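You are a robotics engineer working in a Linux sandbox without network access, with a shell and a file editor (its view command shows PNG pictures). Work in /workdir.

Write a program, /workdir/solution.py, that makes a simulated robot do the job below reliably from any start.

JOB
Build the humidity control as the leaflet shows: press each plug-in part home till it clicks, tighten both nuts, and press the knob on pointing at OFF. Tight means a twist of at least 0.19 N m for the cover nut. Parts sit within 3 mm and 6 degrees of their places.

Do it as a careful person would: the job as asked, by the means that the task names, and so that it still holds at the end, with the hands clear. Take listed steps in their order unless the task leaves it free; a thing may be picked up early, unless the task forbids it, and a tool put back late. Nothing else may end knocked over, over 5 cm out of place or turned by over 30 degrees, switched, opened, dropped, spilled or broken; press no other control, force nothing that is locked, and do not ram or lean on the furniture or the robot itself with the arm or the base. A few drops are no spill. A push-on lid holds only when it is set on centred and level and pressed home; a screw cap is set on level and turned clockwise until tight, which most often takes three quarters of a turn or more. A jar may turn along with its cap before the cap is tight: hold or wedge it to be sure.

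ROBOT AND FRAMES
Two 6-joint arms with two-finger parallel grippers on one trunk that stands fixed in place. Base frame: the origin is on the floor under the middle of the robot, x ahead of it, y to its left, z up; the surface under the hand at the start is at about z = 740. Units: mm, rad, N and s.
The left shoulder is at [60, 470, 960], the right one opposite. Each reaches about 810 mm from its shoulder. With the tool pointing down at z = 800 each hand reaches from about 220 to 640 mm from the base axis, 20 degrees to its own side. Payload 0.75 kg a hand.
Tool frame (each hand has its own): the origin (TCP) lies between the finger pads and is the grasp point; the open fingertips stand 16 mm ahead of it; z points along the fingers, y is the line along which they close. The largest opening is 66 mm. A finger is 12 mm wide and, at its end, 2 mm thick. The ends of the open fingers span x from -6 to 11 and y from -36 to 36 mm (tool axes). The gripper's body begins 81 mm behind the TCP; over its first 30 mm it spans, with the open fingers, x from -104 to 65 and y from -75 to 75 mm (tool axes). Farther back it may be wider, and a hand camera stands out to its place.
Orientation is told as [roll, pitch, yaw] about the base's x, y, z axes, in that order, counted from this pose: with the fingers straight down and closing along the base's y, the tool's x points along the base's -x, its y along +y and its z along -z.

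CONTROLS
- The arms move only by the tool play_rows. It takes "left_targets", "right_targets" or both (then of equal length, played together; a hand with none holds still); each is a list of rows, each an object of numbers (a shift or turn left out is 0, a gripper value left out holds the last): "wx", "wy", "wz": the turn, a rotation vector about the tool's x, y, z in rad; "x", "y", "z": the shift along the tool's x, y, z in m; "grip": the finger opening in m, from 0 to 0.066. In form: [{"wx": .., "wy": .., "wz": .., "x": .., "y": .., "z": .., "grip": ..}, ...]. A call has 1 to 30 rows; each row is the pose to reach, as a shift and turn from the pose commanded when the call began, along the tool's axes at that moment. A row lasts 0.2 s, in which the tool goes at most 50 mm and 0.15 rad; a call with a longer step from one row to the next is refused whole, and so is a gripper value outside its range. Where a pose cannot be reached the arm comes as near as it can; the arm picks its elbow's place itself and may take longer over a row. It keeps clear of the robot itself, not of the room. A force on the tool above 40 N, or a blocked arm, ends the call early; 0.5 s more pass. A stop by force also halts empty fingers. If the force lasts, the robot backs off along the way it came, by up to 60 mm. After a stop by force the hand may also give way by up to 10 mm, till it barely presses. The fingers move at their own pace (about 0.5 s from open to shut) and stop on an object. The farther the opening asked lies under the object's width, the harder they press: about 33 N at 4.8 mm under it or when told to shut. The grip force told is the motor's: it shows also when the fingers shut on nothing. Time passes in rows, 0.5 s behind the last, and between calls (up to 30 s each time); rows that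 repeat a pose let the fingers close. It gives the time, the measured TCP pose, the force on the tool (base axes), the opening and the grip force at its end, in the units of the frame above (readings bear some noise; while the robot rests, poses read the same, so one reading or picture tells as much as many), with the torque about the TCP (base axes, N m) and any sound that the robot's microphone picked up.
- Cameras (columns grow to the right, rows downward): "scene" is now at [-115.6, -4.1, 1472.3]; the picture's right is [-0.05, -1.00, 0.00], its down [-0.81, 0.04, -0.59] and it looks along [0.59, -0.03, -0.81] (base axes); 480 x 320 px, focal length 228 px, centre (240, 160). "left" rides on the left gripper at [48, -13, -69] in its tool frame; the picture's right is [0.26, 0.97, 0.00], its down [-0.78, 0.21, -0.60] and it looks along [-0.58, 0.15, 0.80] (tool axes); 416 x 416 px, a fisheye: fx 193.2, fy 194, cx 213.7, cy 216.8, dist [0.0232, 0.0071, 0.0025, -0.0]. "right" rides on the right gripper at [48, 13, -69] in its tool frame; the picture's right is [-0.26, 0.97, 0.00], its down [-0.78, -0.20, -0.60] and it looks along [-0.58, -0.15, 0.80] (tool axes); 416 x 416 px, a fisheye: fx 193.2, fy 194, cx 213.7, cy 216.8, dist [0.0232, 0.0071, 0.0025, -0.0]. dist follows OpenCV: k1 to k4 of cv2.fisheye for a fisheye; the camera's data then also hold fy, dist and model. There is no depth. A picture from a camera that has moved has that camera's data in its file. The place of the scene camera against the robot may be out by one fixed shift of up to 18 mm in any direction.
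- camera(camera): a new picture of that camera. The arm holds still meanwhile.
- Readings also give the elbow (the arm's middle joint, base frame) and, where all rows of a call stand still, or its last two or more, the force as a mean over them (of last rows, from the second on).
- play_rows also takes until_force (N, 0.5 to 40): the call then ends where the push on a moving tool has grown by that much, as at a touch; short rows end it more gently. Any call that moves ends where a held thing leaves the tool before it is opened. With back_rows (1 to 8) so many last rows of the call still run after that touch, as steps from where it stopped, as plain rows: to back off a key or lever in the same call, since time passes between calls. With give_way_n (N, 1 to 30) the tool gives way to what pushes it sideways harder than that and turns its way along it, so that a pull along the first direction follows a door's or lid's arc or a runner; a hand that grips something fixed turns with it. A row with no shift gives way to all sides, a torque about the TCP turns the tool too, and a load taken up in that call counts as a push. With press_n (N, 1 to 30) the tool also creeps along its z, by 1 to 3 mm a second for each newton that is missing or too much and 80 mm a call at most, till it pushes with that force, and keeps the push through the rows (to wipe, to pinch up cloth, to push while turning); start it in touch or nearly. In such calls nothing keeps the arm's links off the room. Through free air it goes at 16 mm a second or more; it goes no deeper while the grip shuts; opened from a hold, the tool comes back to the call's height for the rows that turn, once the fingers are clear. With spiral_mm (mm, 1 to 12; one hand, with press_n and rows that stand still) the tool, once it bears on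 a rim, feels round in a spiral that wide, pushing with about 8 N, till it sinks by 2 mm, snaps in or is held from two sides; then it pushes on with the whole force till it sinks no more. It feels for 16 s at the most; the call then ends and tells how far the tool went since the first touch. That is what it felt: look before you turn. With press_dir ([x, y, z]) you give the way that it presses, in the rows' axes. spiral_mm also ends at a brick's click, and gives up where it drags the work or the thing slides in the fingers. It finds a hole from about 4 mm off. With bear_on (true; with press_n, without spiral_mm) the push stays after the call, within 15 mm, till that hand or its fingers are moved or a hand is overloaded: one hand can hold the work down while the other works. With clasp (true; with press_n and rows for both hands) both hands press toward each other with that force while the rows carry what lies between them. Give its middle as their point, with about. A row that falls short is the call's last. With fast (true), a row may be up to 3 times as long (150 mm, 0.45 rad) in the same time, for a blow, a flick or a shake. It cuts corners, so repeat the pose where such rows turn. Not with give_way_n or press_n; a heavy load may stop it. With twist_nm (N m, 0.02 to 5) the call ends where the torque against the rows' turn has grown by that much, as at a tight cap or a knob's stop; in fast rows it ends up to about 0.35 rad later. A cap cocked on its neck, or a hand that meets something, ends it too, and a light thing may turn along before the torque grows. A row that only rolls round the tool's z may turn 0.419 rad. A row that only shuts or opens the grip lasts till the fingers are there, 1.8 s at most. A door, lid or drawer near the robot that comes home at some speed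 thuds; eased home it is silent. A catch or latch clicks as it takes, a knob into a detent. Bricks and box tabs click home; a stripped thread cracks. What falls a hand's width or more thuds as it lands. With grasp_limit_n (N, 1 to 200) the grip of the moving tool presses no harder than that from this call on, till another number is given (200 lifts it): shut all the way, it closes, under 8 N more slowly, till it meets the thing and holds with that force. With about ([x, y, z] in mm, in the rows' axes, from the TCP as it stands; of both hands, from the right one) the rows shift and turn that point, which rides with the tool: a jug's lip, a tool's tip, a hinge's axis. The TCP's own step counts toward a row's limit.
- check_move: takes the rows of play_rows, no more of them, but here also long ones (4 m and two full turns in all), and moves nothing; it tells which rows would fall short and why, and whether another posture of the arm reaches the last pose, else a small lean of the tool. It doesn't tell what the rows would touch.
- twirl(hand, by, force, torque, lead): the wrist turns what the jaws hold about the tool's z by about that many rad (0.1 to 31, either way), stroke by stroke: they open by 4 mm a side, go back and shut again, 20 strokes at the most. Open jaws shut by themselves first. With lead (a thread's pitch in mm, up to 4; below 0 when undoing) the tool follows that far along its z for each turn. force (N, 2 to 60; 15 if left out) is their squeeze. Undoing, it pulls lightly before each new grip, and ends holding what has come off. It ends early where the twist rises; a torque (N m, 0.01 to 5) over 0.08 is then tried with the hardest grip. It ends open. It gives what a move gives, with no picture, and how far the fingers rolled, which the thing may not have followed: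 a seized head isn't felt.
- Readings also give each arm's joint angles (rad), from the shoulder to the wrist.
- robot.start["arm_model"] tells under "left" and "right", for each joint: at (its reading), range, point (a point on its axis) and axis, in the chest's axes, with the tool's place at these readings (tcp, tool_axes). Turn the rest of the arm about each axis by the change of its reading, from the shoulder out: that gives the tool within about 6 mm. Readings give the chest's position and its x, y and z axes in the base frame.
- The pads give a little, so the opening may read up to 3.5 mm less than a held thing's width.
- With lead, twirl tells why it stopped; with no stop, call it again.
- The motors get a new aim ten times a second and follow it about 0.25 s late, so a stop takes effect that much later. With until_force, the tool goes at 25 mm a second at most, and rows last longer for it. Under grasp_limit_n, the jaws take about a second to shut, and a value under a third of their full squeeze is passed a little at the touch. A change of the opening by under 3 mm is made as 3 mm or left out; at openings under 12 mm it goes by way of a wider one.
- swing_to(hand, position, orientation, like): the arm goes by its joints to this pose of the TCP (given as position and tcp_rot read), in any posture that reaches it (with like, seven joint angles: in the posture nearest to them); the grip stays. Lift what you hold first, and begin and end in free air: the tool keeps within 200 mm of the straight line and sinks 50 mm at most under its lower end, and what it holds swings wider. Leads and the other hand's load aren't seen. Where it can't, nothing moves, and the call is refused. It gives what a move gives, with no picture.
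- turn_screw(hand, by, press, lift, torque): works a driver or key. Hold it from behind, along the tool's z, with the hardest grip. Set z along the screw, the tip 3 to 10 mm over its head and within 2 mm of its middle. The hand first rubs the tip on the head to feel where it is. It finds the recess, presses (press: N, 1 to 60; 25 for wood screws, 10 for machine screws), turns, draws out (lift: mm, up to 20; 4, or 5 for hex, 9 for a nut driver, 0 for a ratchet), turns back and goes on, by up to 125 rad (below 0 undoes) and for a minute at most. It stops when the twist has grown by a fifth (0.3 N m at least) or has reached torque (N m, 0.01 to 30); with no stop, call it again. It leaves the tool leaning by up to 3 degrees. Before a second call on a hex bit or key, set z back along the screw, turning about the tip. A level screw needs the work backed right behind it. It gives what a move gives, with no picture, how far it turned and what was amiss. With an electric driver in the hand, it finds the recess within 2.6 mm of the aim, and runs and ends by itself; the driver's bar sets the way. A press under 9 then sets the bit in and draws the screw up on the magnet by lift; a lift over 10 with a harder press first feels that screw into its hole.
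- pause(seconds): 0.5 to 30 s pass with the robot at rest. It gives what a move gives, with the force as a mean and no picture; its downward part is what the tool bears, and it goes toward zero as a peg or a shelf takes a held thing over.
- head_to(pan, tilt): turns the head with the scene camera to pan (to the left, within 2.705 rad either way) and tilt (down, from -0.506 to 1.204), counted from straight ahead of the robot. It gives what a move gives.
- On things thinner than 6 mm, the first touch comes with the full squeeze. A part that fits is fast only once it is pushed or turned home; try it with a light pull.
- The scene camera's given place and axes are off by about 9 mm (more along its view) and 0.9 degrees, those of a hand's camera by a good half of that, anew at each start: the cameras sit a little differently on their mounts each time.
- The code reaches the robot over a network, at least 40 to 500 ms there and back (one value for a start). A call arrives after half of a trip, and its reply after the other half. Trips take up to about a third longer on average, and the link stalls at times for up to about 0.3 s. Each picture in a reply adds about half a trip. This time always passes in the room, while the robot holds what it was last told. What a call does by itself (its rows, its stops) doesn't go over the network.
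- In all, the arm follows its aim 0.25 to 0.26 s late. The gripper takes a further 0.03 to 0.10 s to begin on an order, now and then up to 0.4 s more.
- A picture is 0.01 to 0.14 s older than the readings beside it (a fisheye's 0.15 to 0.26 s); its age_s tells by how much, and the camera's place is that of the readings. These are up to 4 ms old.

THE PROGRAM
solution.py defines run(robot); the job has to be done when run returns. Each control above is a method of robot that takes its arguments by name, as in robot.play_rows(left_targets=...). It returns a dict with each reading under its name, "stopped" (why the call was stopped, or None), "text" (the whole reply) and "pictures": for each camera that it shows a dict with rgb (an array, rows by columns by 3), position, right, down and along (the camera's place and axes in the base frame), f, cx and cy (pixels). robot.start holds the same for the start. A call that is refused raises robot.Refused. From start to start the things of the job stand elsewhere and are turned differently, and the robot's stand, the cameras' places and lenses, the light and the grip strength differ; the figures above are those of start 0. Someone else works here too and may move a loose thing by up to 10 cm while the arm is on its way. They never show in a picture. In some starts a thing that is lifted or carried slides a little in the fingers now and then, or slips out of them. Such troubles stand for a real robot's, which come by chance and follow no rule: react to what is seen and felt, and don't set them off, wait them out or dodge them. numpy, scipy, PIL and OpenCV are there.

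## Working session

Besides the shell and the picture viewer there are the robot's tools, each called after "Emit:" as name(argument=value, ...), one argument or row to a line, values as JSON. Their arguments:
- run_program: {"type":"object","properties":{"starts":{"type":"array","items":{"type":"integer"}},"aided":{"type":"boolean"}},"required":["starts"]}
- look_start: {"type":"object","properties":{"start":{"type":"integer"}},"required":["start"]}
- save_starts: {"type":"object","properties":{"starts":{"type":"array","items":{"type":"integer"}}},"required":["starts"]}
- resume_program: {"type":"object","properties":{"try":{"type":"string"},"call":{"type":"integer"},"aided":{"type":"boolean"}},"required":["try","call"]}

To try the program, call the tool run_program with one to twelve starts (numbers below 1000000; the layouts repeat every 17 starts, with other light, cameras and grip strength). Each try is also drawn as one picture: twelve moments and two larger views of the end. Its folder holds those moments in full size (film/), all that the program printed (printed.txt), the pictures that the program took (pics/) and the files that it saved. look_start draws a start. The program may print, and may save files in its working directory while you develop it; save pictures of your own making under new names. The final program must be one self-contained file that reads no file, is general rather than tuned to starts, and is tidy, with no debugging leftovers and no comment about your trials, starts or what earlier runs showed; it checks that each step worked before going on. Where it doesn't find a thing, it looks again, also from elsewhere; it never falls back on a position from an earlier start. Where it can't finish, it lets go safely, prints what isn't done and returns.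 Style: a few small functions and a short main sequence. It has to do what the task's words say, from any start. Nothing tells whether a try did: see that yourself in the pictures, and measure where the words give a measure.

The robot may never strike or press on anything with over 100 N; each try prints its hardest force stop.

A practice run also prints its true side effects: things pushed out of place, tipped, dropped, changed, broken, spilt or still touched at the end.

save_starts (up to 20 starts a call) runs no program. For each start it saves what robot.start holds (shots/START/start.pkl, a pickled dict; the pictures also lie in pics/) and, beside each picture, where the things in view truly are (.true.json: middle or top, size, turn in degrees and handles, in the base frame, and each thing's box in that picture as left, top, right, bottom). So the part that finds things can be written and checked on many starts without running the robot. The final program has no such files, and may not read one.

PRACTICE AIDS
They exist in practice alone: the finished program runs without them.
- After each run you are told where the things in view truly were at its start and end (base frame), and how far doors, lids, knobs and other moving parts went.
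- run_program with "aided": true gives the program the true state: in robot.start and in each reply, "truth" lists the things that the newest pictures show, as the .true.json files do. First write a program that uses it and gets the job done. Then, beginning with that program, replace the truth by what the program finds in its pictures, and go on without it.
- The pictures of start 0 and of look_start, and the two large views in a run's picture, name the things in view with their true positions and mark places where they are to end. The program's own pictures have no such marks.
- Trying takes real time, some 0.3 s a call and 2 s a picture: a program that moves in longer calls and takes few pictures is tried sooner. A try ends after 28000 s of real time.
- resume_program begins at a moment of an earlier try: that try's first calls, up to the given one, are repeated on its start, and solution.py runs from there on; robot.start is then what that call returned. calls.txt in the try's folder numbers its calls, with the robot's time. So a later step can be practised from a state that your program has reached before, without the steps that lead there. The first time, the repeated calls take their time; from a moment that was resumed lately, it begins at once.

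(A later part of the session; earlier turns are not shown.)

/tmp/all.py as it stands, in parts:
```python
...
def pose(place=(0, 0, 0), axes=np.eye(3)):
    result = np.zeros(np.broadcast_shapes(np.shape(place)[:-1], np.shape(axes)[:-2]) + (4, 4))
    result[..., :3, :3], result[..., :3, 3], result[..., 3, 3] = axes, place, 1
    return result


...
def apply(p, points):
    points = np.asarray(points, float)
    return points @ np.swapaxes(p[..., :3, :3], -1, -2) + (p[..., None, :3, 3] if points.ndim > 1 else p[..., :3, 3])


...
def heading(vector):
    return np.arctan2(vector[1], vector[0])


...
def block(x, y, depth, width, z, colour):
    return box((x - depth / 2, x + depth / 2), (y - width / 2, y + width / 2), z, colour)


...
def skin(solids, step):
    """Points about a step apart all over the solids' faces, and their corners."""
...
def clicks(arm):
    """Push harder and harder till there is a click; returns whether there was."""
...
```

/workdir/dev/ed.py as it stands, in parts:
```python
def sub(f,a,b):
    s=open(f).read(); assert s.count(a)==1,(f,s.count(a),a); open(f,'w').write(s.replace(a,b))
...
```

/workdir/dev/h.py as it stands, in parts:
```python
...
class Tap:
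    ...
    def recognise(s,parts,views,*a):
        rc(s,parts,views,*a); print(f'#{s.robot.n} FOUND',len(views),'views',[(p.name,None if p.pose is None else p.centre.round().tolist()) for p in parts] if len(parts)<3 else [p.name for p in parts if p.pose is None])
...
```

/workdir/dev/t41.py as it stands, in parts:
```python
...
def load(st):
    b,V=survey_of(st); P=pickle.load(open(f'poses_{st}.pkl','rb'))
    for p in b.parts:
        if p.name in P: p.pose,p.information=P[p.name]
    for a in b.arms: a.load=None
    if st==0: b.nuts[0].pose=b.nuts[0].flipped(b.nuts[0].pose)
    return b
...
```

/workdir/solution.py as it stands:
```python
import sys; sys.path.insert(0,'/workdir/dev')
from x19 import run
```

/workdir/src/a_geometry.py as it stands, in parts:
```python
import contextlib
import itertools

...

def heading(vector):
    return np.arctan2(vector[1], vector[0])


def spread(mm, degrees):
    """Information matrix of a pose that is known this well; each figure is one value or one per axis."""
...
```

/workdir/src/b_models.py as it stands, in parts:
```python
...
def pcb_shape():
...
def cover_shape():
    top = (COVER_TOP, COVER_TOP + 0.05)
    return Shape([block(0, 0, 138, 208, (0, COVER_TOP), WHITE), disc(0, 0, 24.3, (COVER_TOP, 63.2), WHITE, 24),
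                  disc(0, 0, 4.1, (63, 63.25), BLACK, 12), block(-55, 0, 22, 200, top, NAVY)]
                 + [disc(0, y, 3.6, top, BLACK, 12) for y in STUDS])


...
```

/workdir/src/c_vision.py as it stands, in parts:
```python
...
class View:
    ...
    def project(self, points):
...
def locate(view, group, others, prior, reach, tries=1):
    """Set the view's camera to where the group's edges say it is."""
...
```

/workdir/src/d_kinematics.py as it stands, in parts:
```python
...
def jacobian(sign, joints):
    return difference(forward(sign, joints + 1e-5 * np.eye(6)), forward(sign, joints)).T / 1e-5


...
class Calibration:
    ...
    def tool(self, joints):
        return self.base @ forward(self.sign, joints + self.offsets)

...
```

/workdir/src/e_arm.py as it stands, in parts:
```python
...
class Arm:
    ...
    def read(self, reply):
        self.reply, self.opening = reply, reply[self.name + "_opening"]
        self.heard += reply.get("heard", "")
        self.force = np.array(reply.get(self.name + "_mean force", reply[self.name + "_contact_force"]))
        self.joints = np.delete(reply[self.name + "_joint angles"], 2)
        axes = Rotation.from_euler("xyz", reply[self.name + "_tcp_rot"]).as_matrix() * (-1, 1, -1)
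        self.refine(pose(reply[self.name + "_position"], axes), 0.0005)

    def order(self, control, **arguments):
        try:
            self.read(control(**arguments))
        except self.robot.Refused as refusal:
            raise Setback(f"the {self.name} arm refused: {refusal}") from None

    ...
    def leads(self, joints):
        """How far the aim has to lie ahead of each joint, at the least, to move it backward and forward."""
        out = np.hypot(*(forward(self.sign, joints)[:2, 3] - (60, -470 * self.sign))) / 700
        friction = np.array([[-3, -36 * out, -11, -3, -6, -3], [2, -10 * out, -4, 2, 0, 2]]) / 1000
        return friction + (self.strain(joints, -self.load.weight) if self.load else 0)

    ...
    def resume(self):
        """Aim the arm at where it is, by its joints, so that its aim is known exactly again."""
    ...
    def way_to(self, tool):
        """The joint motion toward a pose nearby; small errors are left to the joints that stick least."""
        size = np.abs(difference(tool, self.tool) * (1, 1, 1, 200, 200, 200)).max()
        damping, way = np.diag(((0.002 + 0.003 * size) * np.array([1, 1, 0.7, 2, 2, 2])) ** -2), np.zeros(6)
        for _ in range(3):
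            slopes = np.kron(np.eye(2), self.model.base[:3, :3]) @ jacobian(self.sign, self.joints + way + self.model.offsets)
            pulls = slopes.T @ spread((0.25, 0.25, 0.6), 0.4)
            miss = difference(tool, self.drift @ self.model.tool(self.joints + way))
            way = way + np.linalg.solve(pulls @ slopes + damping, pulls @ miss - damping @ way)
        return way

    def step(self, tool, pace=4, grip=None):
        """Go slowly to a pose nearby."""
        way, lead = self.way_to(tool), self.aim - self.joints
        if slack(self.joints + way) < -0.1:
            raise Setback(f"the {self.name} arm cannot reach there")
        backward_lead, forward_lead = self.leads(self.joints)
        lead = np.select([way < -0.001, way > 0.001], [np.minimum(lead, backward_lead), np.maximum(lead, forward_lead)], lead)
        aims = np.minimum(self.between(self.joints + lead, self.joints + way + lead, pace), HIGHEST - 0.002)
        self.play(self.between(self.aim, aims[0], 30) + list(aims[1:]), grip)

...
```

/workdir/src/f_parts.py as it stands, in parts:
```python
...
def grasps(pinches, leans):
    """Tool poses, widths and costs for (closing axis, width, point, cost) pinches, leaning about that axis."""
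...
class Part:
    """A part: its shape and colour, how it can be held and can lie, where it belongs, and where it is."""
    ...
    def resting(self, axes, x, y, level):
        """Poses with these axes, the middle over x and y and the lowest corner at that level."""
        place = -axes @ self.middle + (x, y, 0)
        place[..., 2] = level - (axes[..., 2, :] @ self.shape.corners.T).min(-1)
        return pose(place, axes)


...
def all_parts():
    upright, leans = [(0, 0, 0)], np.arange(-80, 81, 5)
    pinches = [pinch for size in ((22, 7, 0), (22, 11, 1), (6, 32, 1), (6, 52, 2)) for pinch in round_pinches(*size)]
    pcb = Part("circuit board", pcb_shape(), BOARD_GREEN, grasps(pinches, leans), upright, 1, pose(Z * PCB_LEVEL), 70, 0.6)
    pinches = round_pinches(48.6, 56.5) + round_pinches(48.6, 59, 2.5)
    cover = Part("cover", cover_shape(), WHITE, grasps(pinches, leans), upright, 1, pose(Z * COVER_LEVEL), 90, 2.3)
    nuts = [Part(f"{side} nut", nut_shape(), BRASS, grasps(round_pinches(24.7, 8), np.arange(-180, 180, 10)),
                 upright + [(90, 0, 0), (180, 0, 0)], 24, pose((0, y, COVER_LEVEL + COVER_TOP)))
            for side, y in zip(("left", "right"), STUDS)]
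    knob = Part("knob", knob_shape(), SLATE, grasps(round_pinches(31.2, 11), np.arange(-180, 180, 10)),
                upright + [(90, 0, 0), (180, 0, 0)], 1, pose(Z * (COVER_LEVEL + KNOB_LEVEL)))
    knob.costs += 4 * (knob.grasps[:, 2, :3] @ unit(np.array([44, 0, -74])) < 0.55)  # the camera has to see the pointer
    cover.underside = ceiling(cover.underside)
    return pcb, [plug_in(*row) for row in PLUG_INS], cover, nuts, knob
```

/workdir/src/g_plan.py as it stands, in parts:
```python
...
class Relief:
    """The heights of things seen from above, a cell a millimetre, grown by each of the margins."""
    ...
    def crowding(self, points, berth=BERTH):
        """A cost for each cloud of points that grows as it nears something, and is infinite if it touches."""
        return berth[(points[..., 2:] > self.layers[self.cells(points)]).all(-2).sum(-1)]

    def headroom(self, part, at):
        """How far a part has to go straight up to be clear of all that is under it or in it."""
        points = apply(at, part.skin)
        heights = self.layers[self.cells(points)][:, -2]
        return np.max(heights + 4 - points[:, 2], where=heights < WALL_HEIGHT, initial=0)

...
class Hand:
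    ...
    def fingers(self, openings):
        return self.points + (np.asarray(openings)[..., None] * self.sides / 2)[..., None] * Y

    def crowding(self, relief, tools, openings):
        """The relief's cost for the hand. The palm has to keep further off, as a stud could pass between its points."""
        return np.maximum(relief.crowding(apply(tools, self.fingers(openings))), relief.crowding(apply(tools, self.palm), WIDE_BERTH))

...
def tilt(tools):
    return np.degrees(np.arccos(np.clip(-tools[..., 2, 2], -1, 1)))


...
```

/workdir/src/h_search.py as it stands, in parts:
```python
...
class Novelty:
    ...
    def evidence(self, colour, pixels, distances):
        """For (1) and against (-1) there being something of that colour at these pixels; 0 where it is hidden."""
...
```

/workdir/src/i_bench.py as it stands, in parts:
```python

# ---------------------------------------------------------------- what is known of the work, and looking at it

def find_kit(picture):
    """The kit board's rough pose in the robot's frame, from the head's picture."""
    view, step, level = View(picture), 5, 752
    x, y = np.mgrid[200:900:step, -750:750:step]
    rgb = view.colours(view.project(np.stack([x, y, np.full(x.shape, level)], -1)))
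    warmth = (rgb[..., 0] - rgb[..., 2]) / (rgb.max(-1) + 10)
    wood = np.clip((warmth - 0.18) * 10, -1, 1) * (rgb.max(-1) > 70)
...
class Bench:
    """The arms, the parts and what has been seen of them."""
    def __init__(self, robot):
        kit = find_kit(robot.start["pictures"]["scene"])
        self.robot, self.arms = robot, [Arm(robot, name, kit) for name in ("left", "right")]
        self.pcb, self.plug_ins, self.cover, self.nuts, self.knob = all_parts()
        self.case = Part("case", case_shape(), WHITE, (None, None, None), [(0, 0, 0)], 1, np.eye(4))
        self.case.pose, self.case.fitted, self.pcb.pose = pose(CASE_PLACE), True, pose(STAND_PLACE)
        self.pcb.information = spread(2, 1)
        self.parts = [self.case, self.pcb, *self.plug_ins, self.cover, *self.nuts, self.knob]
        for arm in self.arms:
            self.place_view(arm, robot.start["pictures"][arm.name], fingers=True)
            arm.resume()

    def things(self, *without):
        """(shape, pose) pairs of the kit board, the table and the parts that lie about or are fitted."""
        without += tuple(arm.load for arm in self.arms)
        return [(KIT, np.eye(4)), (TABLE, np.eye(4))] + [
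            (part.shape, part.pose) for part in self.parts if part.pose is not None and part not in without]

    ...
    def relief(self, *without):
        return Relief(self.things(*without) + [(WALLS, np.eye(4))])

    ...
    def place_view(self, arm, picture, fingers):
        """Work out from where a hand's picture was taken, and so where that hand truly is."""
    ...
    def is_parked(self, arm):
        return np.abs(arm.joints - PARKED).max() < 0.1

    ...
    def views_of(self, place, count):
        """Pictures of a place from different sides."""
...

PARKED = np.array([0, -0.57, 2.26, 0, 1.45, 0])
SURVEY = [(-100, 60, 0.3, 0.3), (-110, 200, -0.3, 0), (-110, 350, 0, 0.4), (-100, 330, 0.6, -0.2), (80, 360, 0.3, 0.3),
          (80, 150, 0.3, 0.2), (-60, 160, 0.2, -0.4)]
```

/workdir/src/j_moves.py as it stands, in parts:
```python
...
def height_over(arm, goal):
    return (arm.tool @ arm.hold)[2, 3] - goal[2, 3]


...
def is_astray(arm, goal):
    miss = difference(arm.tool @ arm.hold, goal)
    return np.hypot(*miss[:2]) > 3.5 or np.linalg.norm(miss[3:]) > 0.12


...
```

```bash
cd /workdir && cp -r src bak/src_w10a && awk 'length>120 {print FILENAME":"FNR":"length": "$0}' src/*.py; cat dev/ed.py; cat dev/h.py; cat dev/x19.py
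```

```text
src/a_geometry.py:184:123:             found.append(np.c_[colour, origin + rays * np.minimum(depth, 1e4)[:, None], normal * area][np.isfinite(depth)])
src/b_models.py:61:123:     foot = np.vstack([block(0, 0, depth - 4 - 2 * cut, width - 4 - 2 * cut, (1 - cut, FOOT), colour)[0] for cut in (0, 1)])
src/b_models.py:100:128:             box((-106, -30), (-24, 24), (-145, -92), BLACK), box((20, 67), camera[1] + np.array([-18, 18]), (-104, -62), BLACK)]
src/d_kinematics.py:99:124:             self.values = self.values + self.covariance @ (np.einsum("nki,ni->k", pulls, misses) - self.prior * self.values)
src/e_arm.py:110:126:             slopes = np.kron(np.eye(2), self.model.base[:3, :3]) @ jacobian(self.sign, self.joints + way + self.model.offsets)
src/e_arm.py:122:126:         lead = np.select([way < -0.001, way > 0.001], [np.minimum(lead, backward_lead), np.maximum(lead, forward_lead)], lead)
src/e_arm.py:141:123:         aim = np.minimum(self.joints + way + np.select([way < -0.005, way > 0.005], leads, leads.mean(0)), HIGHEST - 0.002)
src/f_parts.py:71:127:     spots = [(Y, width, X * off, abs(off) / 5) for off in (0, 2.5, -2.5, 6, -6, 9.5, -9.5) if abs(off) < max(depth / 2 - 4, 3)]
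src/f_parts.py:73:124:     pinches = [(side * axis, across, Z * level + off, cost + extra) for side in (-1, 1) for axis, across, off, cost in spots
src/f_parts.py:91:123:     pcb = Part("circuit board", pcb_shape(), BOARD_GREEN, grasps(pinches, leans), upright, 1, pose(Z * PCB_LEVEL), 70, 0.6)
src/g_plan.py:62:134:         return np.maximum(relief.crowding(apply(tools, self.fingers(openings))), relief.crowding(apply(tools, self.palm), WIDE_BERTH))
src/g_plan.py:94:122:     cost[likely] = np.where(margin > 0.012, 0.05 / np.maximum(margin, 0.012) + weakness + (tilt(tools) / 55) ** 4, np.inf)
src/g_plan.py:106:127:         places = part.resting((yaws[:, None] @ rest @ spins[:1 if abs(rest[2, 2]) > 0.5 else None]).reshape(-1, 3, 3), x, y, 0)
src/g_plan.py:147:128:             cost = np.sum(0.2 / room[1:] + 10 * relief.crowding(points) + 0.3 * np.minimum(relief.crowding(points - 20 * Z), 6))
src/g_plan.py:148:131:             cost += 5 * np.sum(steps ** 2) + np.linalg.norm(np.diff(loads[:, :3, 3], axis=0), axis=1).sum() / 100 + lean.mean() / 2
src/g_plan.py:184:128:             rises = max(relief.headroom(part, states[start]), 0 if holder else LIFT), part.rise + 4 if end < first_place else 25
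src/h_search.py:34:122:         """How far each tone of the view is from a colour in any light, shade or sheen, in steps that can just be told."""
src/h_search.py:38:121:         tones, seen = (np.float32(np.log(a + 40)) for a in (np.minimum(np.vstack(tones) * self.gain, 255), self.palette))
src/h_search.py:61:122:         return self.evidence(colour, self.view.project(points), np.linalg.norm(points - self.view.camera[:3, 3], axis=-1))
src/h_search.py:69:125:         origins, axes = np.float32((poses[:, :3, 3] - middle) @ lens), np.float32(poses[:, :3, :3].transpose(0, 2, 1) @ lens)
src/h_search.py:97:130:     points, heights = (part.skin[::1 + len(part.skin) // 200], ground.trimmed) if part.small else (part.underside, ground.widened)
src/i_bench.py:79:122:         fit = locate(view, [kit] + [(part.shape, part.pose) for part in marks], others, prior, reach, 1 + int(reach) // 3)
src/i_bench.py:88:125:         fit = Fit(views, [(part.shape, part.pose)], self.things(part), prior, reach, part.centre, 1.5 if part.small else 2.5)
src/i_bench.py:109:125:         return Fit([view], [(arm.load.shape, arm.tool @ hold)], self.things(), prior, 4 * degrees, apply(arm.tool, PINCH), 2)
src/i_bench.py:138:121:         return apply(tools, np.vstack([arm.hand.hull] + ([apply(arm.hold, arm.load.shape.corners)] if arm.load else [])))
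src/i_bench.py:246:122:             self.recognise([part], self.views_of(apply(last, part.middle).clip((-220, -450, 0), (150, 450, 60)), 3), last)
src/j_moves.py:161:121:     """Set the load lightly on a socket or a pin of that depth; each time it is asked again, a little to another side."""
src/j_moves.py:189:122:             if "snap" in arm.heard or np.hypot(*went[:2]) > 3.5 or force > 20 and went[2] > -0.5 and arm.tool[2, 3] > rim:
src/j_moves.py:200:121:     """Press the load in till it clicks. An arm at full stretch is too weak for that, and leaves it to the fingertips."""
src/j_moves.py:206:129:         if "snap" in arm.heard or stretched and force < 29 and height_over(arm, goal) < depth - 1.2 and not is_astray(arm, goal):
src/j_moves.py:240:129:         options += [((costs[first:first + count].mean() + 1 + 0.2 * bench.is_parked(arm)) / count, arm, arc[first:first + count])
src/k_job.py:65:125:     later_on = Relief(bench.things(part, *earlier) + [(other.shape, other.seat) for other in earlier] + [(WALLS, np.eye(4))])
def sub(f,a,b):
    s=open(f).read(); assert s.count(a)==1,(f,s.count(a),a); open(f,'w').write(s.replace(a,b))
def between(f,a,b,new):
    s=open(f).read(); i=s.index(a); j=s.index(b,i) if b else len(s); open(f,'w').write(s[:i]+new+s[j:])
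A,B,C,D,E,F,G,H,I,J,K=[f'/workdir/src/{n}.py' for n in 'a_geometry b_models c_vision d_kinematics e_arm f_parts g_plan h_search i_bench j_moves k_job'.split()]
"experiment harness"
import sys; sys.path.insert(0,'/workdir/dev')
from n import *
import n as N, os
def tofile(): sys.stdout=open('log.txt','w',buffering=1)
class Tap:
    def __init__(s,robot,n0=0): s._r=robot; s.n=n0; s.start=robot.start; s.Refused=robot.Refused; s.log=[]; s.verbose=False
    def __getattr__(s,name):
        if name.startswith('_'): raise AttributeError(name)
        f=getattr(s._r,name)
        def g(*a,**k):
            try: r=f(*a,**k)
            except s.Refused as e: print('REFUSED',name,e); raise
            s.n+=1
            extra={a:b for a,b in r.items() if not a.startswith(('left_','right_','chest','head','stop','left joints','right joints')) and a not in('text','time','pictures','truth','taken')}
            if extra or r['stopped']: print(f'   #{s.n}',(r['stopped'] or '').replace('; the commanded pose is now the measured one','').replace('stopped in ',''),str(extra).replace('tool went since the first touch','went'),r.get('left_mean force') if 'left_targets' in k else r.get('right_mean force'))
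            if 'truth' in r: s.truth=r['truth']
            return r
        return g
    def __getstate__(s): return {}
def checkpoint(b,name,**more):
    pickle.dump((b,b.robot.n,more),open(f'ck_{name}.pkl','wb')); print('CK',name,'call',b.robot.n)
def restore(robot,path):
    b,n,more=pickle.load(open('/workdir/runs/'+path,'rb')); t=Tap(robot,n); b.robot=t
    for a in b.arms: a.robot=t; a.heard=""; a.hand=Hand(a.seat[:3,3]); a.force=np.zeros(3)
    pcb,pl,cover,nuts,knob=all_parts(); new={p.name:p for p in [pcb,*pl,cover,*nuts,knob]}
    for p in b.parts:
        if p.name in new: p.__dict__={**new[p.name].__dict__,**{k:v for k,v in p.__dict__.items() if k in('pose','information','fitted','misses')}}
    b.case.shape=case_shape()
    return b,more
def show(b,arm,tag='',goal=None):
    r=arm.reply; s=f"{tag} #{b.robot.n} t{r['time']:.0f} tcp{arm.tool[:3,3].round(1)} e{((arm.joints-arm.aim)*1e3).round().astype(int)} F{np.array(r[arm.name+'_contact_force']).round()} M{np.array(r[arm.name+'_wrist_torque']).round(2)} op{arm.opening}"
    if goal is not None: s+=f" err{(difference(arm.tool,goal)*[1,1,1,57.3,57.3,57.3]).round(1)}"
    print(s)
def tw(a,b): return (difference(a,b)*[1,1,1,57.3,57.3,57.3]).round(2)
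def snap(b,view,name,things=None):
    im=draw(view,things if things is not None else [(p.shape,p.pose) for p in b.parts if p.pose is not None],2,sp=4)
    cv2.imwrite(f'my_{name}.png',im[:,:,::-1])
def truth_poses(b,st,views):
    "rough poses from the saved truth, sharpened by fits"
    T=truth(st); names={'red fuse':'red fuse','purple fuse':'purple fuse','sensor':'humidity sensor','knob':'control knob','cover':'control cover'}
    for p in [b.cover]+b.plug_ins+b.nuts+[b.knob]:
        n=names.get(p.name) or ('plug-in relay' if 'relay' in p.name else 'cover nut' if 'nut' in p.name else p.name.replace('plug','terminal plug'))
        if not T.get(n): continue
        t=T[n].pop(0); c=np.array(t['centre'])-kit_of(st); best=[]
        vs=[v for v in views if v.shows(v.project(c[None]),20)[0] and v.cast([],v.project(c[None]))[3][0]<0]
        vs=sorted(vs,key=lambda v:np.linalg.norm(v.camera[:3,3]-c))[:4]
        for r in [X*np.radians(t['tilt']),Y*np.radians(t['tilt'])][:1+(t['tilt']>0)]:
            for a in range(0,360,90 if p.name!='knob' else 20):
                R=turn(Z*np.radians(t['yaw']+a))@turn(r); f=Fit(vs,[(p.shape,pose(c-R@p.middle,R))],b.things(p),spread(1,4),4,c); best.append((f.score,a,f.pose))
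        s,a,p.pose=max(best,key=lambda b:b[0]); print(p.name,round(s,2),len(vs),(p.centre-c).round(1),end='; ')
    print()

def trace(b):
    old=N.Arm.step
    def step(self,tool,*a,**k):
        q0=self.joints; way=self.way_to(tool); old(self,tool,*a,**k)
        print('    step way',(way*1e3).round().astype(int),'miss',((self.joints-q0-way)*1e3).round(1),'err',tw(self.tool,tool).round(1),'lead',((self.aim-self.joints)*1e3).round().astype(int))
    N.Arm.step=step

def zoom(b,view,name,part,half=35):
    th=[(part.shape,part.pose)]+[(p.shape,p.pose) for p in (b.pcb,) if p is not part]
    cv2.imwrite(f'my_{name}.png',overlay(view,th,part.centre,half if part.small else 130,400)[:,:,::-1])
def watch(b):
    "prints and snaps round the main actions"
    B=N.Bench; A=N.Arm
    ch,cf,pr,st,gr=B.check_hold,B.confirm,A.seek,A.settle,A.grip
    seen=[]; fh,rf=B.fit_hold,B.refit
    def fit_hold(s,arm,view,*a):
        f=fh(s,arm,view,*a); seen.append((view,f.score)); return f
    def refit(s,part,views,*a):
        r=rf(s,part,views,*a)
        for v in views: v.score=round(float(r),2)
        return r
    B.fit_hold,B.refit=fit_hold,refit
    def check_hold(s,arm):
        h0=arm.hold; p=arm.load; seen.clear()
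        try: ch(s,arm)
        finally:
            v=seen[0][0] if seen else None
            if v is not None: print(f' #{s.robot.n} hold',np.round([x[1] for x in seen[:2]],2),v.placed,tw(arm.hold,h0).round(1),'drift',tw(arm.tool,arm.model.tool(arm.joints)).round(1)[:3]); zoom(s,v,f'{s.robot.n:04}h',p)
    def confirm(s,part,view,*a,**k):
        p0=part.pose
        try: return cf(s,part,view,*a,**k)
        finally:
            if part.pose is not None: print(f' #{s.robot.n} confirm',part.name,getattr(view,'score',0),view.placed,tw(part.pose,p0).round(1)); zoom(s,view,f'{s.robot.n:04}c',part)
    def press(s,*a,**k):
        t0=s.tool; r=pr(s,*a,**k); print(f' #{s.robot.n} seek',a,k,'went',tw(s.tool,t0).round(1),'load at',(s.tool@s.hold)[:3,3].round(1) if s.load else ''); return r
    def settle(s,tool,*a,**k):
        n=s.robot.n; r=st(s,tool,*a,**k); print(f' #{s.robot.n} settled in',s.robot.n-n,tw(s.tool,tool).round(1)); return r
    def grip(s,*a,**k):
        t0=s.tool; r=gr(s,*a,**k); print(f' #{s.robot.n} grip',np.round(a,1),s.opening,'moved',tw(s.tool,t0).round(1)[:3]); return r
    pu=A.push
    def push(s,f,*a):
        t0=s.tool
        try: pu(s,f,*a)
        finally: print(f' #{s.robot.n} push',round(f),s.force.round(),'went',tw(s.tool,t0).round(1),'at',(s.tool@s.hold)[:3,3].round(1),'j4',(s.aim-s.joints)[3:5].round(3))
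    A.push=push
    pl,rc=N.plan,B.recognise
    def plan(arms,p,*a,**k):
        r=pl(arms,p,*a,**k)
        if r is None: print(f'#{b.robot.n} PLAN',p.name,'NONE',p.centre.round()); return r
        arm,g,o,to,ok=r; print(f'#{b.robot.n} PLAN',p.name,arm.name,'held' if arm.load else p.centre.round(),'tilts',tilt(p.pose@g).round(),tilt(to@g).round(),'pinch',apply(g,(3.7,0,13.5)).round(),g[:3,1].round(1),'cam up',(to@g)[2,0].round(1),'o',round(o),'sl',slack(arm.model.joints(to@g)).round(2),ok or to[:3,3].round()); return r
    def recognise(s,parts,views,*a):
        rc(s,parts,views,*a); print(f'#{s.robot.n} FOUND',len(views),'views',[(p.name,None if p.pose is None else p.centre.round().tolist()) for p in parts] if len(parts)<3 else [p.name for p in parts if p.pose is None])
    N.plan,B.recognise=plan,recognise
    B.check_hold,B.confirm,A.seek,A.settle,A.grip=check_hold,confirm,press,settle,grip

def survey_of(st):
    d=glob.glob(f'/workdir/runs/0[01][78]_start{st}/survey.pkl')[0]; V=[]
    for p in pickle.load(open(d,'rb')): v=View(p); v.riders=p['riders']; v.placed=True; V.append(v)
    b,_=restore(type('R',(),dict(start=None,Refused=Exception))(),d[len('/workdir/runs/'):].replace('survey.pkl','ck_survey.pkl'))
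    for p in b.parts[2:]: p.pose=None
    b.pcb.pose,b.case.pose=pose(STAND_PLACE),pose(CASE_PLACE)
    return b,V

def instrument(b):
    watch(b); ps,st,vf=N.persist,N.stroke,N.verify
    def persist(bench,part,move):
        r=ps(bench,part,move)
        if move is not N.make_reachable or part is bench.knob:
            print('TIME',round(max(a.reply['time'] for a in bench.arms)),end=' '); checkpoint(bench,'ready' if move is N.make_reachable else part.name.replace(' ','_'))
        return r
    def stroke(arm,path,**k):
        e=tw(arm.tool,arm.model.tool(path[0])); r=st(arm,path,**k); print(f' #{arm.robot.n} stroke from',e[:3].round(1),len(path),r); return r
    def verify(bench,part):
        try: return vf(bench,part)
        finally: print(f'#{bench.robot.n} VERIFY',part.name,tw(part.pose,part.seat).round(1))
    N.persist,N.stroke,N.verify=persist,stroke,verify
def full(robot):
    tofile(); B=N.Bench
    class Bench2:
        def __new__(c,r): N.Bench=B; b=B(r); instrument(b); return b
    N.Bench=Bench2; N.run(Tap(robot))
def carry_on(robot,path):
    tofile(); b,_=restore(robot,path); instrument(b); ps=N.persist; started=[]
    def persist(bench,part,move):
        if move is N.make_reachable: return True
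        name=path.split('ck_')[1][:-4]
        if name=='ready': started.append(1)
        if started: return ps(bench,part,move)
        if name==part.name.replace(' ','_'): started.append(1)
        return True
    N.persist=persist; N.Bench=lambda r:b; N.run(robot)
_instrument=instrument
def instrument(b):
    _instrument(b); pl=N.pointer_light
    def pointer_light(at,views):
        r=pl(at,views)
        if r[1] and len(views)==1: print(f' #{b.robot.n} pointer {r[1]:.2f}')
        return r
    N.pointer_light=pointer_light
from h import *
def run(robot): full(robot)
```

```bash
cd /workdir/dev && cat > /tmp/e100.py <<'EOF'
from ed import *
sub(A,'import contextlib\n','''"""Build the humidity control: circuit board, plug-in parts, cover, two nuts and the knob, in the leaflet's order.

The arms' readings are too coarse for the job, so every hand picture is matched to a model of the kit. That tells where
the hand truly is, how the parts lie and how a part sits in the fingers. A planner picks the arm and the grasp, and
puts a part down for another grasp where one does not do. Clicks, heights and the twist tell whether a step worked.
"""
import contextlib
''')
sub(A,'''            found.append(np.c_[colour, origin + rays * np.minimum(depth, 1e4)[:, None], normal * area][np.isfinite(depth)])
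''','''            points = origin + rays * np.minimum(depth, 1e4)[:, None]
            found.append(np.c_[colour, points, normal * area][np.isfinite(depth)])
''')
sub(B,'''    foot = np.vstack([block(0, 0, depth - 4 - 2 * cut, width - 4 - 2 * cut, (1 - cut, FOOT), colour)[0] for cut in (0, 1)])
''','''    foot = np.vstack([block(0, 0, depth - 4 - 2 * cut, width - 4 - 2 * cut, (1 - cut, FOOT), colour)[0]
                      for cut in (0, 1)])
''')
sub(B,'''            box((-106, -30), (-24, 24), (-145, -92), BLACK), box((20, 67), camera[1] + np.array([-18, 18]), (-104, -62), BLACK)]
''','''            box((-106, -30), (-24, 24), (-145, -92), BLACK),
            box((20, 67), (camera[1] - 18, camera[1] + 18), (-104, -62), BLACK)]
''')
sub(D,'''            self.values = self.values + self.covariance @ (np.einsum("nki,ni->k", pulls, misses) - self.prior * self.values)
''','''            pull = np.einsum("nki,ni->k", pulls, misses) - self.prior * self.values
            self.values = self.values + self.covariance @ pull
''')
sub(E,'''        for _ in range(3):
            slopes = np.kron(np.eye(2), self.model.base[:3, :3]) @ jacobian(self.sign, self.joints + way + self.model.offsets)
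''','''        base_axes = np.kron(np.eye(2), self.model.base[:3, :3])
        for _ in range(3):
            slopes = base_axes @ jacobian(self.sign, self.joints + way + self.model.offsets)
''')
sub(E,'''        backward_lead, forward_lead = self.leads(self.joints)
        lead = np.select([way < -0.001, way > 0.001], [np.minimum(lead, backward_lead), np.maximum(lead, forward_lead)], lead)
''','''        behind, ahead = self.leads(self.joints)
        lead = np.select([way < -0.001, way > 0.001], [np.minimum(lead, behind), np.maximum(lead, ahead)], lead)
''')
sub(E,'''        aim = np.minimum(self.joints + way + np.select([way < -0.005, way > 0.005], leads, leads.mean(0)), HIGHEST - 0.002)
''','''        lead = np.select([way < -0.005, way > 0.005], leads, leads.mean(0))
        aim = np.minimum(self.joints + way + lead, HIGHEST - 0.002)
''')
sub(F,'''    spots = [(Y, width, X * off, abs(off) / 5) for off in (0, 2.5, -2.5, 6, -6, 9.5, -9.5) if abs(off) < max(depth / 2 - 4, 3)]
''','''    spots = [(Y, width, X * off, abs(off) / 5)
             for off in (0, 2.5, -2.5, 6, -6, 9.5, -9.5) if abs(off) < max(depth / 2 - 4, 3)]
''')
sub(F,'''    pinches = [(side * axis, across, Z * level + off, cost + extra) for side in (-1, 1) for axis, across, off, cost in spots
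               for level, extra in ((height - 10, 0), (height - 5, 0.6))]
''','''    pinches = [(side * axis, across, Z * level + off, cost + extra) for side in (-1, 1)
               for axis, across, off, cost in spots for level, extra in ((height - 10, 0), (height - 5, 0.6))]
''')
sub(F,'''    pcb = Part("circuit board", pcb_shape(), BOARD_GREEN, grasps(pinches, leans), upright, 1, pose(Z * PCB_LEVEL), 70, 0.6)
''','''    pcb = Part("circuit board", pcb_shape(), BOARD_GREEN, grasps(pinches, leans), upright, 1, pose(Z * PCB_LEVEL),
               rise=70, weight=0.6)
''')
sub(F,'''    cover = Part("cover", cover_shape(), WHITE, grasps(pinches, leans), upright, 1, pose(Z * COVER_LEVEL), 90, 2.3)
''','''    cover = Part("cover", cover_shape(), WHITE, grasps(pinches, leans), upright, 1, pose(Z * COVER_LEVEL),
                 rise=90, weight=2.3)
''')
sub(G,'''        return np.maximum(relief.crowding(apply(tools, self.fingers(openings))), relief.crowding(apply(tools, self.palm), WIDE_BERTH))
''','''        return np.maximum(relief.crowding(apply(tools, self.fingers(openings))),
                          relief.crowding(apply(tools, self.palm), WIDE_BERTH))
''')
sub(G,'''    cost[likely] = np.where(margin > 0.012, 0.05 / np.maximum(margin, 0.012) + weakness + (tilt(tools) / 55) ** 4, np.inf)
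''','''    tightness = np.where(margin > 0.012, 0.05 / np.maximum(margin, 0.012), np.inf)
    cost[likely] = tightness + weakness + (tilt(tools) / 55) ** 4
''')
sub(G,'''        places = part.resting((yaws[:, None] @ rest @ spins[:1 if abs(rest[2, 2]) > 0.5 else None]).reshape(-1, 3, 3), x, y, 0)
''','''        axes = yaws[:, None] @ rest @ (spins[:1] if abs(rest[2, 2]) > 0.5 else spins)
        places = part.resting(axes.reshape(-1, 3, 3), x, y, 0)
''')
sub(G,'''            cost = np.sum(0.2 / room[1:] + 10 * relief.crowding(points) + 0.3 * np.minimum(relief.crowding(points - 20 * Z), 6))
            cost += 5 * np.sum(steps ** 2) + np.linalg.norm(np.diff(loads[:, :3, 3], axis=0), axis=1).sum() / 100 + lean.mean() / 2
''','''            crowding = 10 * relief.crowding(points) + 0.3 * np.minimum(relief.crowding(points - 20 * Z), 6)
            length = np.linalg.norm(np.diff(loads[:, :3, 3], axis=0), axis=1).sum()
            cost = np.sum(0.2 / room[1:] + crowding) + 5 * np.sum(steps ** 2) + length / 100 + lean.mean() / 2
''')
sub(G,'''            rises = max(relief.headroom(part, states[start]), 0 if holder else LIFT), part.rise + 4 if end < first_place else 25
''','''            rises = [max(relief.headroom(part, states[start]), 0 if holder else LIFT),
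                     part.rise + 4 if end < first_place else 25]
''')
sub(H,'''"""How far each tone of the view is from a colour in any light, shade or sheen, in steps that can just be told."""''','''"""How far each tone of the view is from a colour in any light, shade or sheen, in just visible steps."""''')
sub(H,'''        tones, seen = (np.float32(np.log(a + 40)) for a in (np.minimum(np.vstack(tones) * self.gain, 255), self.palette))
''','''        tones = np.minimum(np.vstack(tones) * self.gain, 255)
        tones, seen = (np.float32(np.log(a + 40)) for a in (tones, self.palette))
''')
sub(H,'''        return self.evidence(colour, self.view.project(points), np.linalg.norm(points - self.view.camera[:3, 3], axis=-1))
''','''        distances = np.linalg.norm(points - self.view.camera[:3, 3], axis=-1)
        return self.evidence(colour, self.view.project(points), distances)
''')
sub(H,'''        origins, axes = np.float32((poses[:, :3, 3] - middle) @ lens), np.float32(poses[:, :3, :3].transpose(0, 2, 1) @ lens)
''','''        origins = np.float32((poses[:, :3, 3] - middle) @ lens)
        axes = np.float32(poses[:, :3, :3].transpose(0, 2, 1) @ lens)
''')
sub(H,'''    points, heights = (part.skin[::1 + len(part.skin) // 200], ground.trimmed) if part.small else (part.underside, ground.widened)
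''','''    points = part.skin[::1 + len(part.skin) // 200] if part.small else part.underside
    heights = ground.trimmed if part.small else ground.widened
''')
sub(I,'''        fit = locate(view, [kit] + [(part.shape, part.pose) for part in marks], others, prior, reach, 1 + int(reach) // 3)
''','''        group = [kit] + [(part.shape, part.pose) for part in marks]
        fit = locate(view, group, others, prior, reach, 1 + int(reach) // 3)
''')
sub(I,'''        fit = Fit(views, [(part.shape, part.pose)], self.things(part), prior, reach, part.centre, 1.5 if part.small else 2.5)
''','''        spacing = 1.5 if part.small else 2.5
        fit = Fit(views, [(part.shape, part.pose)], self.things(part), prior, reach, part.centre, spacing)
''')
sub(I,'''        return Fit([view], [(arm.load.shape, arm.tool @ hold)], self.things(), prior, 4 * degrees, apply(arm.tool, PINCH), 2)
''','''        group = [(arm.load.shape, arm.tool @ hold)]
        return Fit([view], group, self.things(), prior, 4 * degrees, apply(arm.tool, PINCH), 2)
''')
sub(I,'''        return apply(tools, np.vstack([arm.hand.hull] + ([apply(arm.hold, arm.load.shape.corners)] if arm.load else [])))
''','''        load = [apply(arm.hold, arm.load.shape.corners)] if arm.load else []
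        return apply(tools, np.vstack([arm.hand.hull] + load))
''')
sub(I,'''            self.recognise([part], self.views_of(apply(last, part.middle).clip((-220, -450, 0), (150, 450, 60)), 3), last)
''','''            place = apply(last, part.middle).clip((-220, -450, 0), (150, 450, 60))
            self.recognise([part], self.views_of(place, 3), last)
''')
sub(I,'''            self.place_view(arm, robot.start["pictures"][arm.name], fingers=True)
            arm.resume()
''','''            self.place_view(arm, robot.start["pictures"][arm.name], fingers=True)
            with contextlib.suppress(Setback):
                arm.resume()
''')
sub(I,'''
PARKED = np.array([0, -0.57, 2.26, 0, 1.45, 0])
SURVEY = [(-100, 60, 0.3, 0.3), (-110, 200, -0.3, 0), (-110, 350, 0, 0.4), (-100, 330, 0.6, -0.2), (80, 360, 0.3, 0.3),
          (80, 150, 0.3, 0.2), (-60, 160, 0.2, -0.4)]
''','')
s=open(I).read().rstrip('\n')+'\n'; open(I,'w').write(s)
sub(I,'''and looking at it

''','''and looking at it

PARKED = np.array([0, -0.57, 2.26, 0, 1.45, 0])
SURVEY = [(-100, 60, 0.3, 0.3), (-110, 200, -0.3, 0), (-110, 350, 0, 0.4), (-100, 330, 0.6, -0.2), (80, 360, 0.3, 0.3),
          (80, 150, 0.3, 0.2), (-60, 160, 0.2, -0.4)]  # where each hand looks, and its lean forward and inward


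''')
sub(J,'''"""Set the load lightly on a socket or a pin of that depth; each time it is asked again, a little to another side."""''','''"""Set the load lightly on a socket or a pin of that depth; when asked again, a little to another side."""''')
sub(J,'''            if "snap" in arm.heard or np.hypot(*went[:2]) > 3.5 or force > 20 and went[2] > -0.5 and arm.tool[2, 3] > rim:
''','''            on_rim = force > 20 and went[2] > -0.5 and arm.tool[2, 3] > rim
            if "snap" in arm.heard or np.hypot(*went[:2]) > 3.5 or on_rim:
''')
sub(J,'''"""Press the load in till it clicks. An arm at full stretch is too weak for that, and leaves it to the fingertips."""''','''"""Press the load in till it clicks. An arm at full stretch is too weak, and leaves that to shut fingertips."""''')
sub(J,'''        if "snap" in arm.heard or stretched and force < 29 and height_over(arm, goal) < depth - 1.2 and not is_astray(arm, goal):
''','''        entered = height_over(arm, goal) < depth - 1.2 and not is_astray(arm, goal)
        if "snap" in arm.heard or stretched and force < 29 and entered:
''')
sub(J,'''        options += [((costs[first:first + count].mean() + 1 + 0.2 * bench.is_parked(arm)) / count, arm, arc[first:first + count])
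''','''        costs += 1 + 0.2 * bench.is_parked(arm)
        options += [(costs[first:first + count].mean() / count, arm, arc[first:first + count])
''')
sub(K,'''    later_on = Relief(bench.things(part, *earlier) + [(other.shape, other.seat) for other in earlier] + [(WALLS, np.eye(4))])
''','''    fitted = [(other.shape, other.seat) for other in earlier]
    later_on = Relief(bench.things(part, *earlier) + fitted + [(WALLS, np.eye(4))])
''')
EOF
PYTHONPATH=. python /tmp/e100.py && cd .. && awk 'length>120 {print FILENAME":"FNR":"length": "$0}' src/*.py; cat src/[a-k]_*.py > /tmp/sol.py; python - <<'EOF'
import ast,re,collections
src=open('/tmp/sol.py').read(); t=ast.parse(src)
names=collections.Counter(re.findall(r'[A-Za-z_][A-Za-z_0-9]*',src))
defs=set()
for n in ast.walk(t):
    if isinstance(n,(ast.FunctionDef,ast.ClassDef)): defs.add(n.name)
    if isinstance(n,ast.Name) and isinstance(n.ctx,ast.Store): defs.add(n.id)
    if isinstance(n,ast.Attribute) and isinstance(n.ctx,ast.Store): defs.add(n.attr)
    if isinstance(n,ast.arg): defs.add(n.arg)
print('once:',[d for d in defs if names[d]==1])
# attributes stored but never loaded
st={n.attr for n in ast.walk(t) if isinstance(n,ast.Attribute) and isinstance(n.ctx,ast.Store)}
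ld={n.attr for n in ast.walk(t) if isinstance(n,ast.Attribute) and isinstance(n.ctx,ast.Load)}
print('attrs never read',st-ld)
# locals never read
for f in ast.walk(t):
    if isinstance(f,ast.FunctionDef):
        s={n.id for n in ast.walk(f) if isinstance(n,ast.Name) and isinstance(n.ctx,ast.Store)}|{a.arg for a in f.args.args}
        l={n.id for n in ast.walk(f) if isinstance(n,ast.Name) and isinstance(n.ctx,ast.Load)}
        u=s-l-{'_','self'}
        if u: print(f.name,u)
# undefined globals
import builtins,symtable
top=symtable.symtable(src,'s','exec'); g={s.get_name() for s in top.get_symbols() if s.is_assigned() or s.is_imported()}|set(dir(builtins))
def walk(tb):
    for s in tb.get_symbols():
        if s.is_global() and s.get_name() not in g: print('undefined',tb.get_name(),s.get_name())
    for c in tb.get_children(): walk(c)
walk(top)
print(len(src.splitlines()))
EOF
grep -n "#" /tmp/sol.py | grep -v "# ------" 
```

```text
once: ['heading', 'run']
attrs never read set()
1954
209:# The working frame has its origin on top of the kit board's middle, x away from the robot and y to the left.
210:# Every part has its origin at the middle of its underside, and these same axes once it is fitted.
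846:    knob.costs += 4 * (knob.grasps[:, 2, :3] @ unit(np.array([44, 0, -74])) < 0.55)  # the camera has to see the pointer
1280:          (80, 150, 0.3, 0.2), (-60, 160, 0.2, -0.4)]  # where each hand looks, and its lean forward and inward
1788:    start[1] = arm.joints[1] + arm.leads(arm.joints)[1, 1] + 0.004  # the shoulder bears down, so the nut is not lifted
```

```bash
cd /workdir/dev && cat > /tmp/e101.py <<'EOF'
from ed import *
sub(A,'''def heading(vector):
    return np.arctan2(vector[1], vector[0])


''','')
EOF
PYTHONPATH=. python /tmp/e101.py && cd .. && cat src/[a-k]_*.py > solution.py && cp -r src bak/src_w10b && export OMP_NUM_THREADS=1 && python -c "
import solution, pickle, glob, time
print(glob.glob('shots/*/start.pkl')[:3])
class R:
    Refused=type('Refused',(Exception,),{})
    start=pickle.load(open(glob.glob('shots/*/start.pkl')[0],'rb'))
    def swing_to(s,**k): raise s.Refused('x')
t=time.time(); b=solution.Bench(R()); print(time.time()-t, [a.tool[:3,3].round() for a in b.arms])
"; grep -n "open(\|import " solution.py; grep -n heading dev/*.py | head
```

```text
['shots/3/start.pkl', 'shots/8/start.pkl', 'shots/5/start.pkl']
2.015742301940918 [array([-194.,  135.,  303.]), array([-161., -191.,  268.])]
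7:import contextlib
8:import itertools
10:import cv2
11:import numpy as np
12:from scipy.spatial import ConvexHull
13:from scipy.spatial.transform import Rotation
dev/t20.py:16:    best.sort(key=lambda b:-b[0]); print(c,[(round(b[1],2),b[2]) for b in best[:3]],'yaw z,x,y',[np.degrees(heading(best[0][3][:3,k])).round() for k in(2,0,1)],yaw)
dev/t22.py:17:    d=pickle.load(open(f'../shots/{st}/start.pkl','rb')); kit=find_kit(d['pictures']['scene']); print(st,kit[:3,3]-kit_of(st),np.degrees(heading(kit[:3,0])).round(),end=' ')
dev/t49.py:21:                if np.isfinite(tot[j]): m=i[j]; print('    ',f'post {c[m]:.1f} crowd {cr[j]} axis {k[m]} ang {ang[m]:.0f} tilt {tilt(T[m]):.0f} bearing {np.degrees(heading(T[m,:3,2])):.0f} closing z {T[m,2,1]:.2f} cam up {T[m,2,0]:.1f} off {off[m].round(1)} slack {slack(a.model.joints(T[m])):.2f}')
dev/t50.py:19:        m=i[j]; print('    ',f'pen {pen[j]:.1f} at {wh[j].round()} axis {k[m]} ang {ang[m]:.0f} tilt {tilt(T[m]):.0f} bearing {np.degrees(heading(T[m,:3,2])):.0f} closing z {T[m,2,1]:.2f} cam up {T[m,2,0]:.1f} off {off[m].round(1)} slack {slack(q[m]):.2f} q {q[m].round(2)}')
dev/t54.py:8:            out.append((c[i]+min(cr,20+d.max())+costs[i],f"{a.name[0]} post {c[i]:.1f} cr {cr} tilt {tilt(T[i]):.0f} bear {np.degrees(heading(T[i,:3,2])):.0f} up {T[i,2,0]:.1f} pinch {apply(ways[i],(3.7,0,13.5)).round()} sl {slack(a.model.joints(T[i])):.2f}"+(f" pen {d.max():.1f} hand {a.hand.points[d.argmax()].round()} at {P[d.argmax()].round()}" if cr>9 else '')+f" |{costs[i]}"))
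dev/t71.py:9:    print(st,'truth tilt',t['tilt'],'yaw',t['yaw'],'found up',p.pose[2,2].round(2),'yaw',np.degrees(heading(p.pose[:3,1])).round(),[[c for c in o if c] for o in out])
dev/t73.py:15:    for i in good[np.argsort(-s[good])][:6]: print('  ',tilt(tools[i]).round(),np.degrees(heading(tools[i,:3,2])).round(),tools[i,2,:2].round(2),q[i],s[i].round(3))
dev/t74.py:7:    print(len(tr),c,time.time()-t,arm and (tilt(path[0]).round(),np.degrees(heading(path[0,:3,2])).round(),path[0,2,:2].round(2),arm.joints_for(path[[0,-1]]),(path[-1]-path[0])[:3,3].round(),path[0,:3,3]))
dev/x24.py:8:        if arm: print('TOUCH',round(c,1),arm.name,tilt(path[0]).round(),np.degrees(heading(path[0,:3,2])).round(),path[0,2,:2].round(2),arm.joints_for(path[0]),(path[-1]-path[0])[:3,3].round())
dev/x4.py:8:    b.pcb.pose[2,3]=12; b.pcb.pose[:3,:3]=turn(Z*heading(b.pcb.pose[:3,0]))
```

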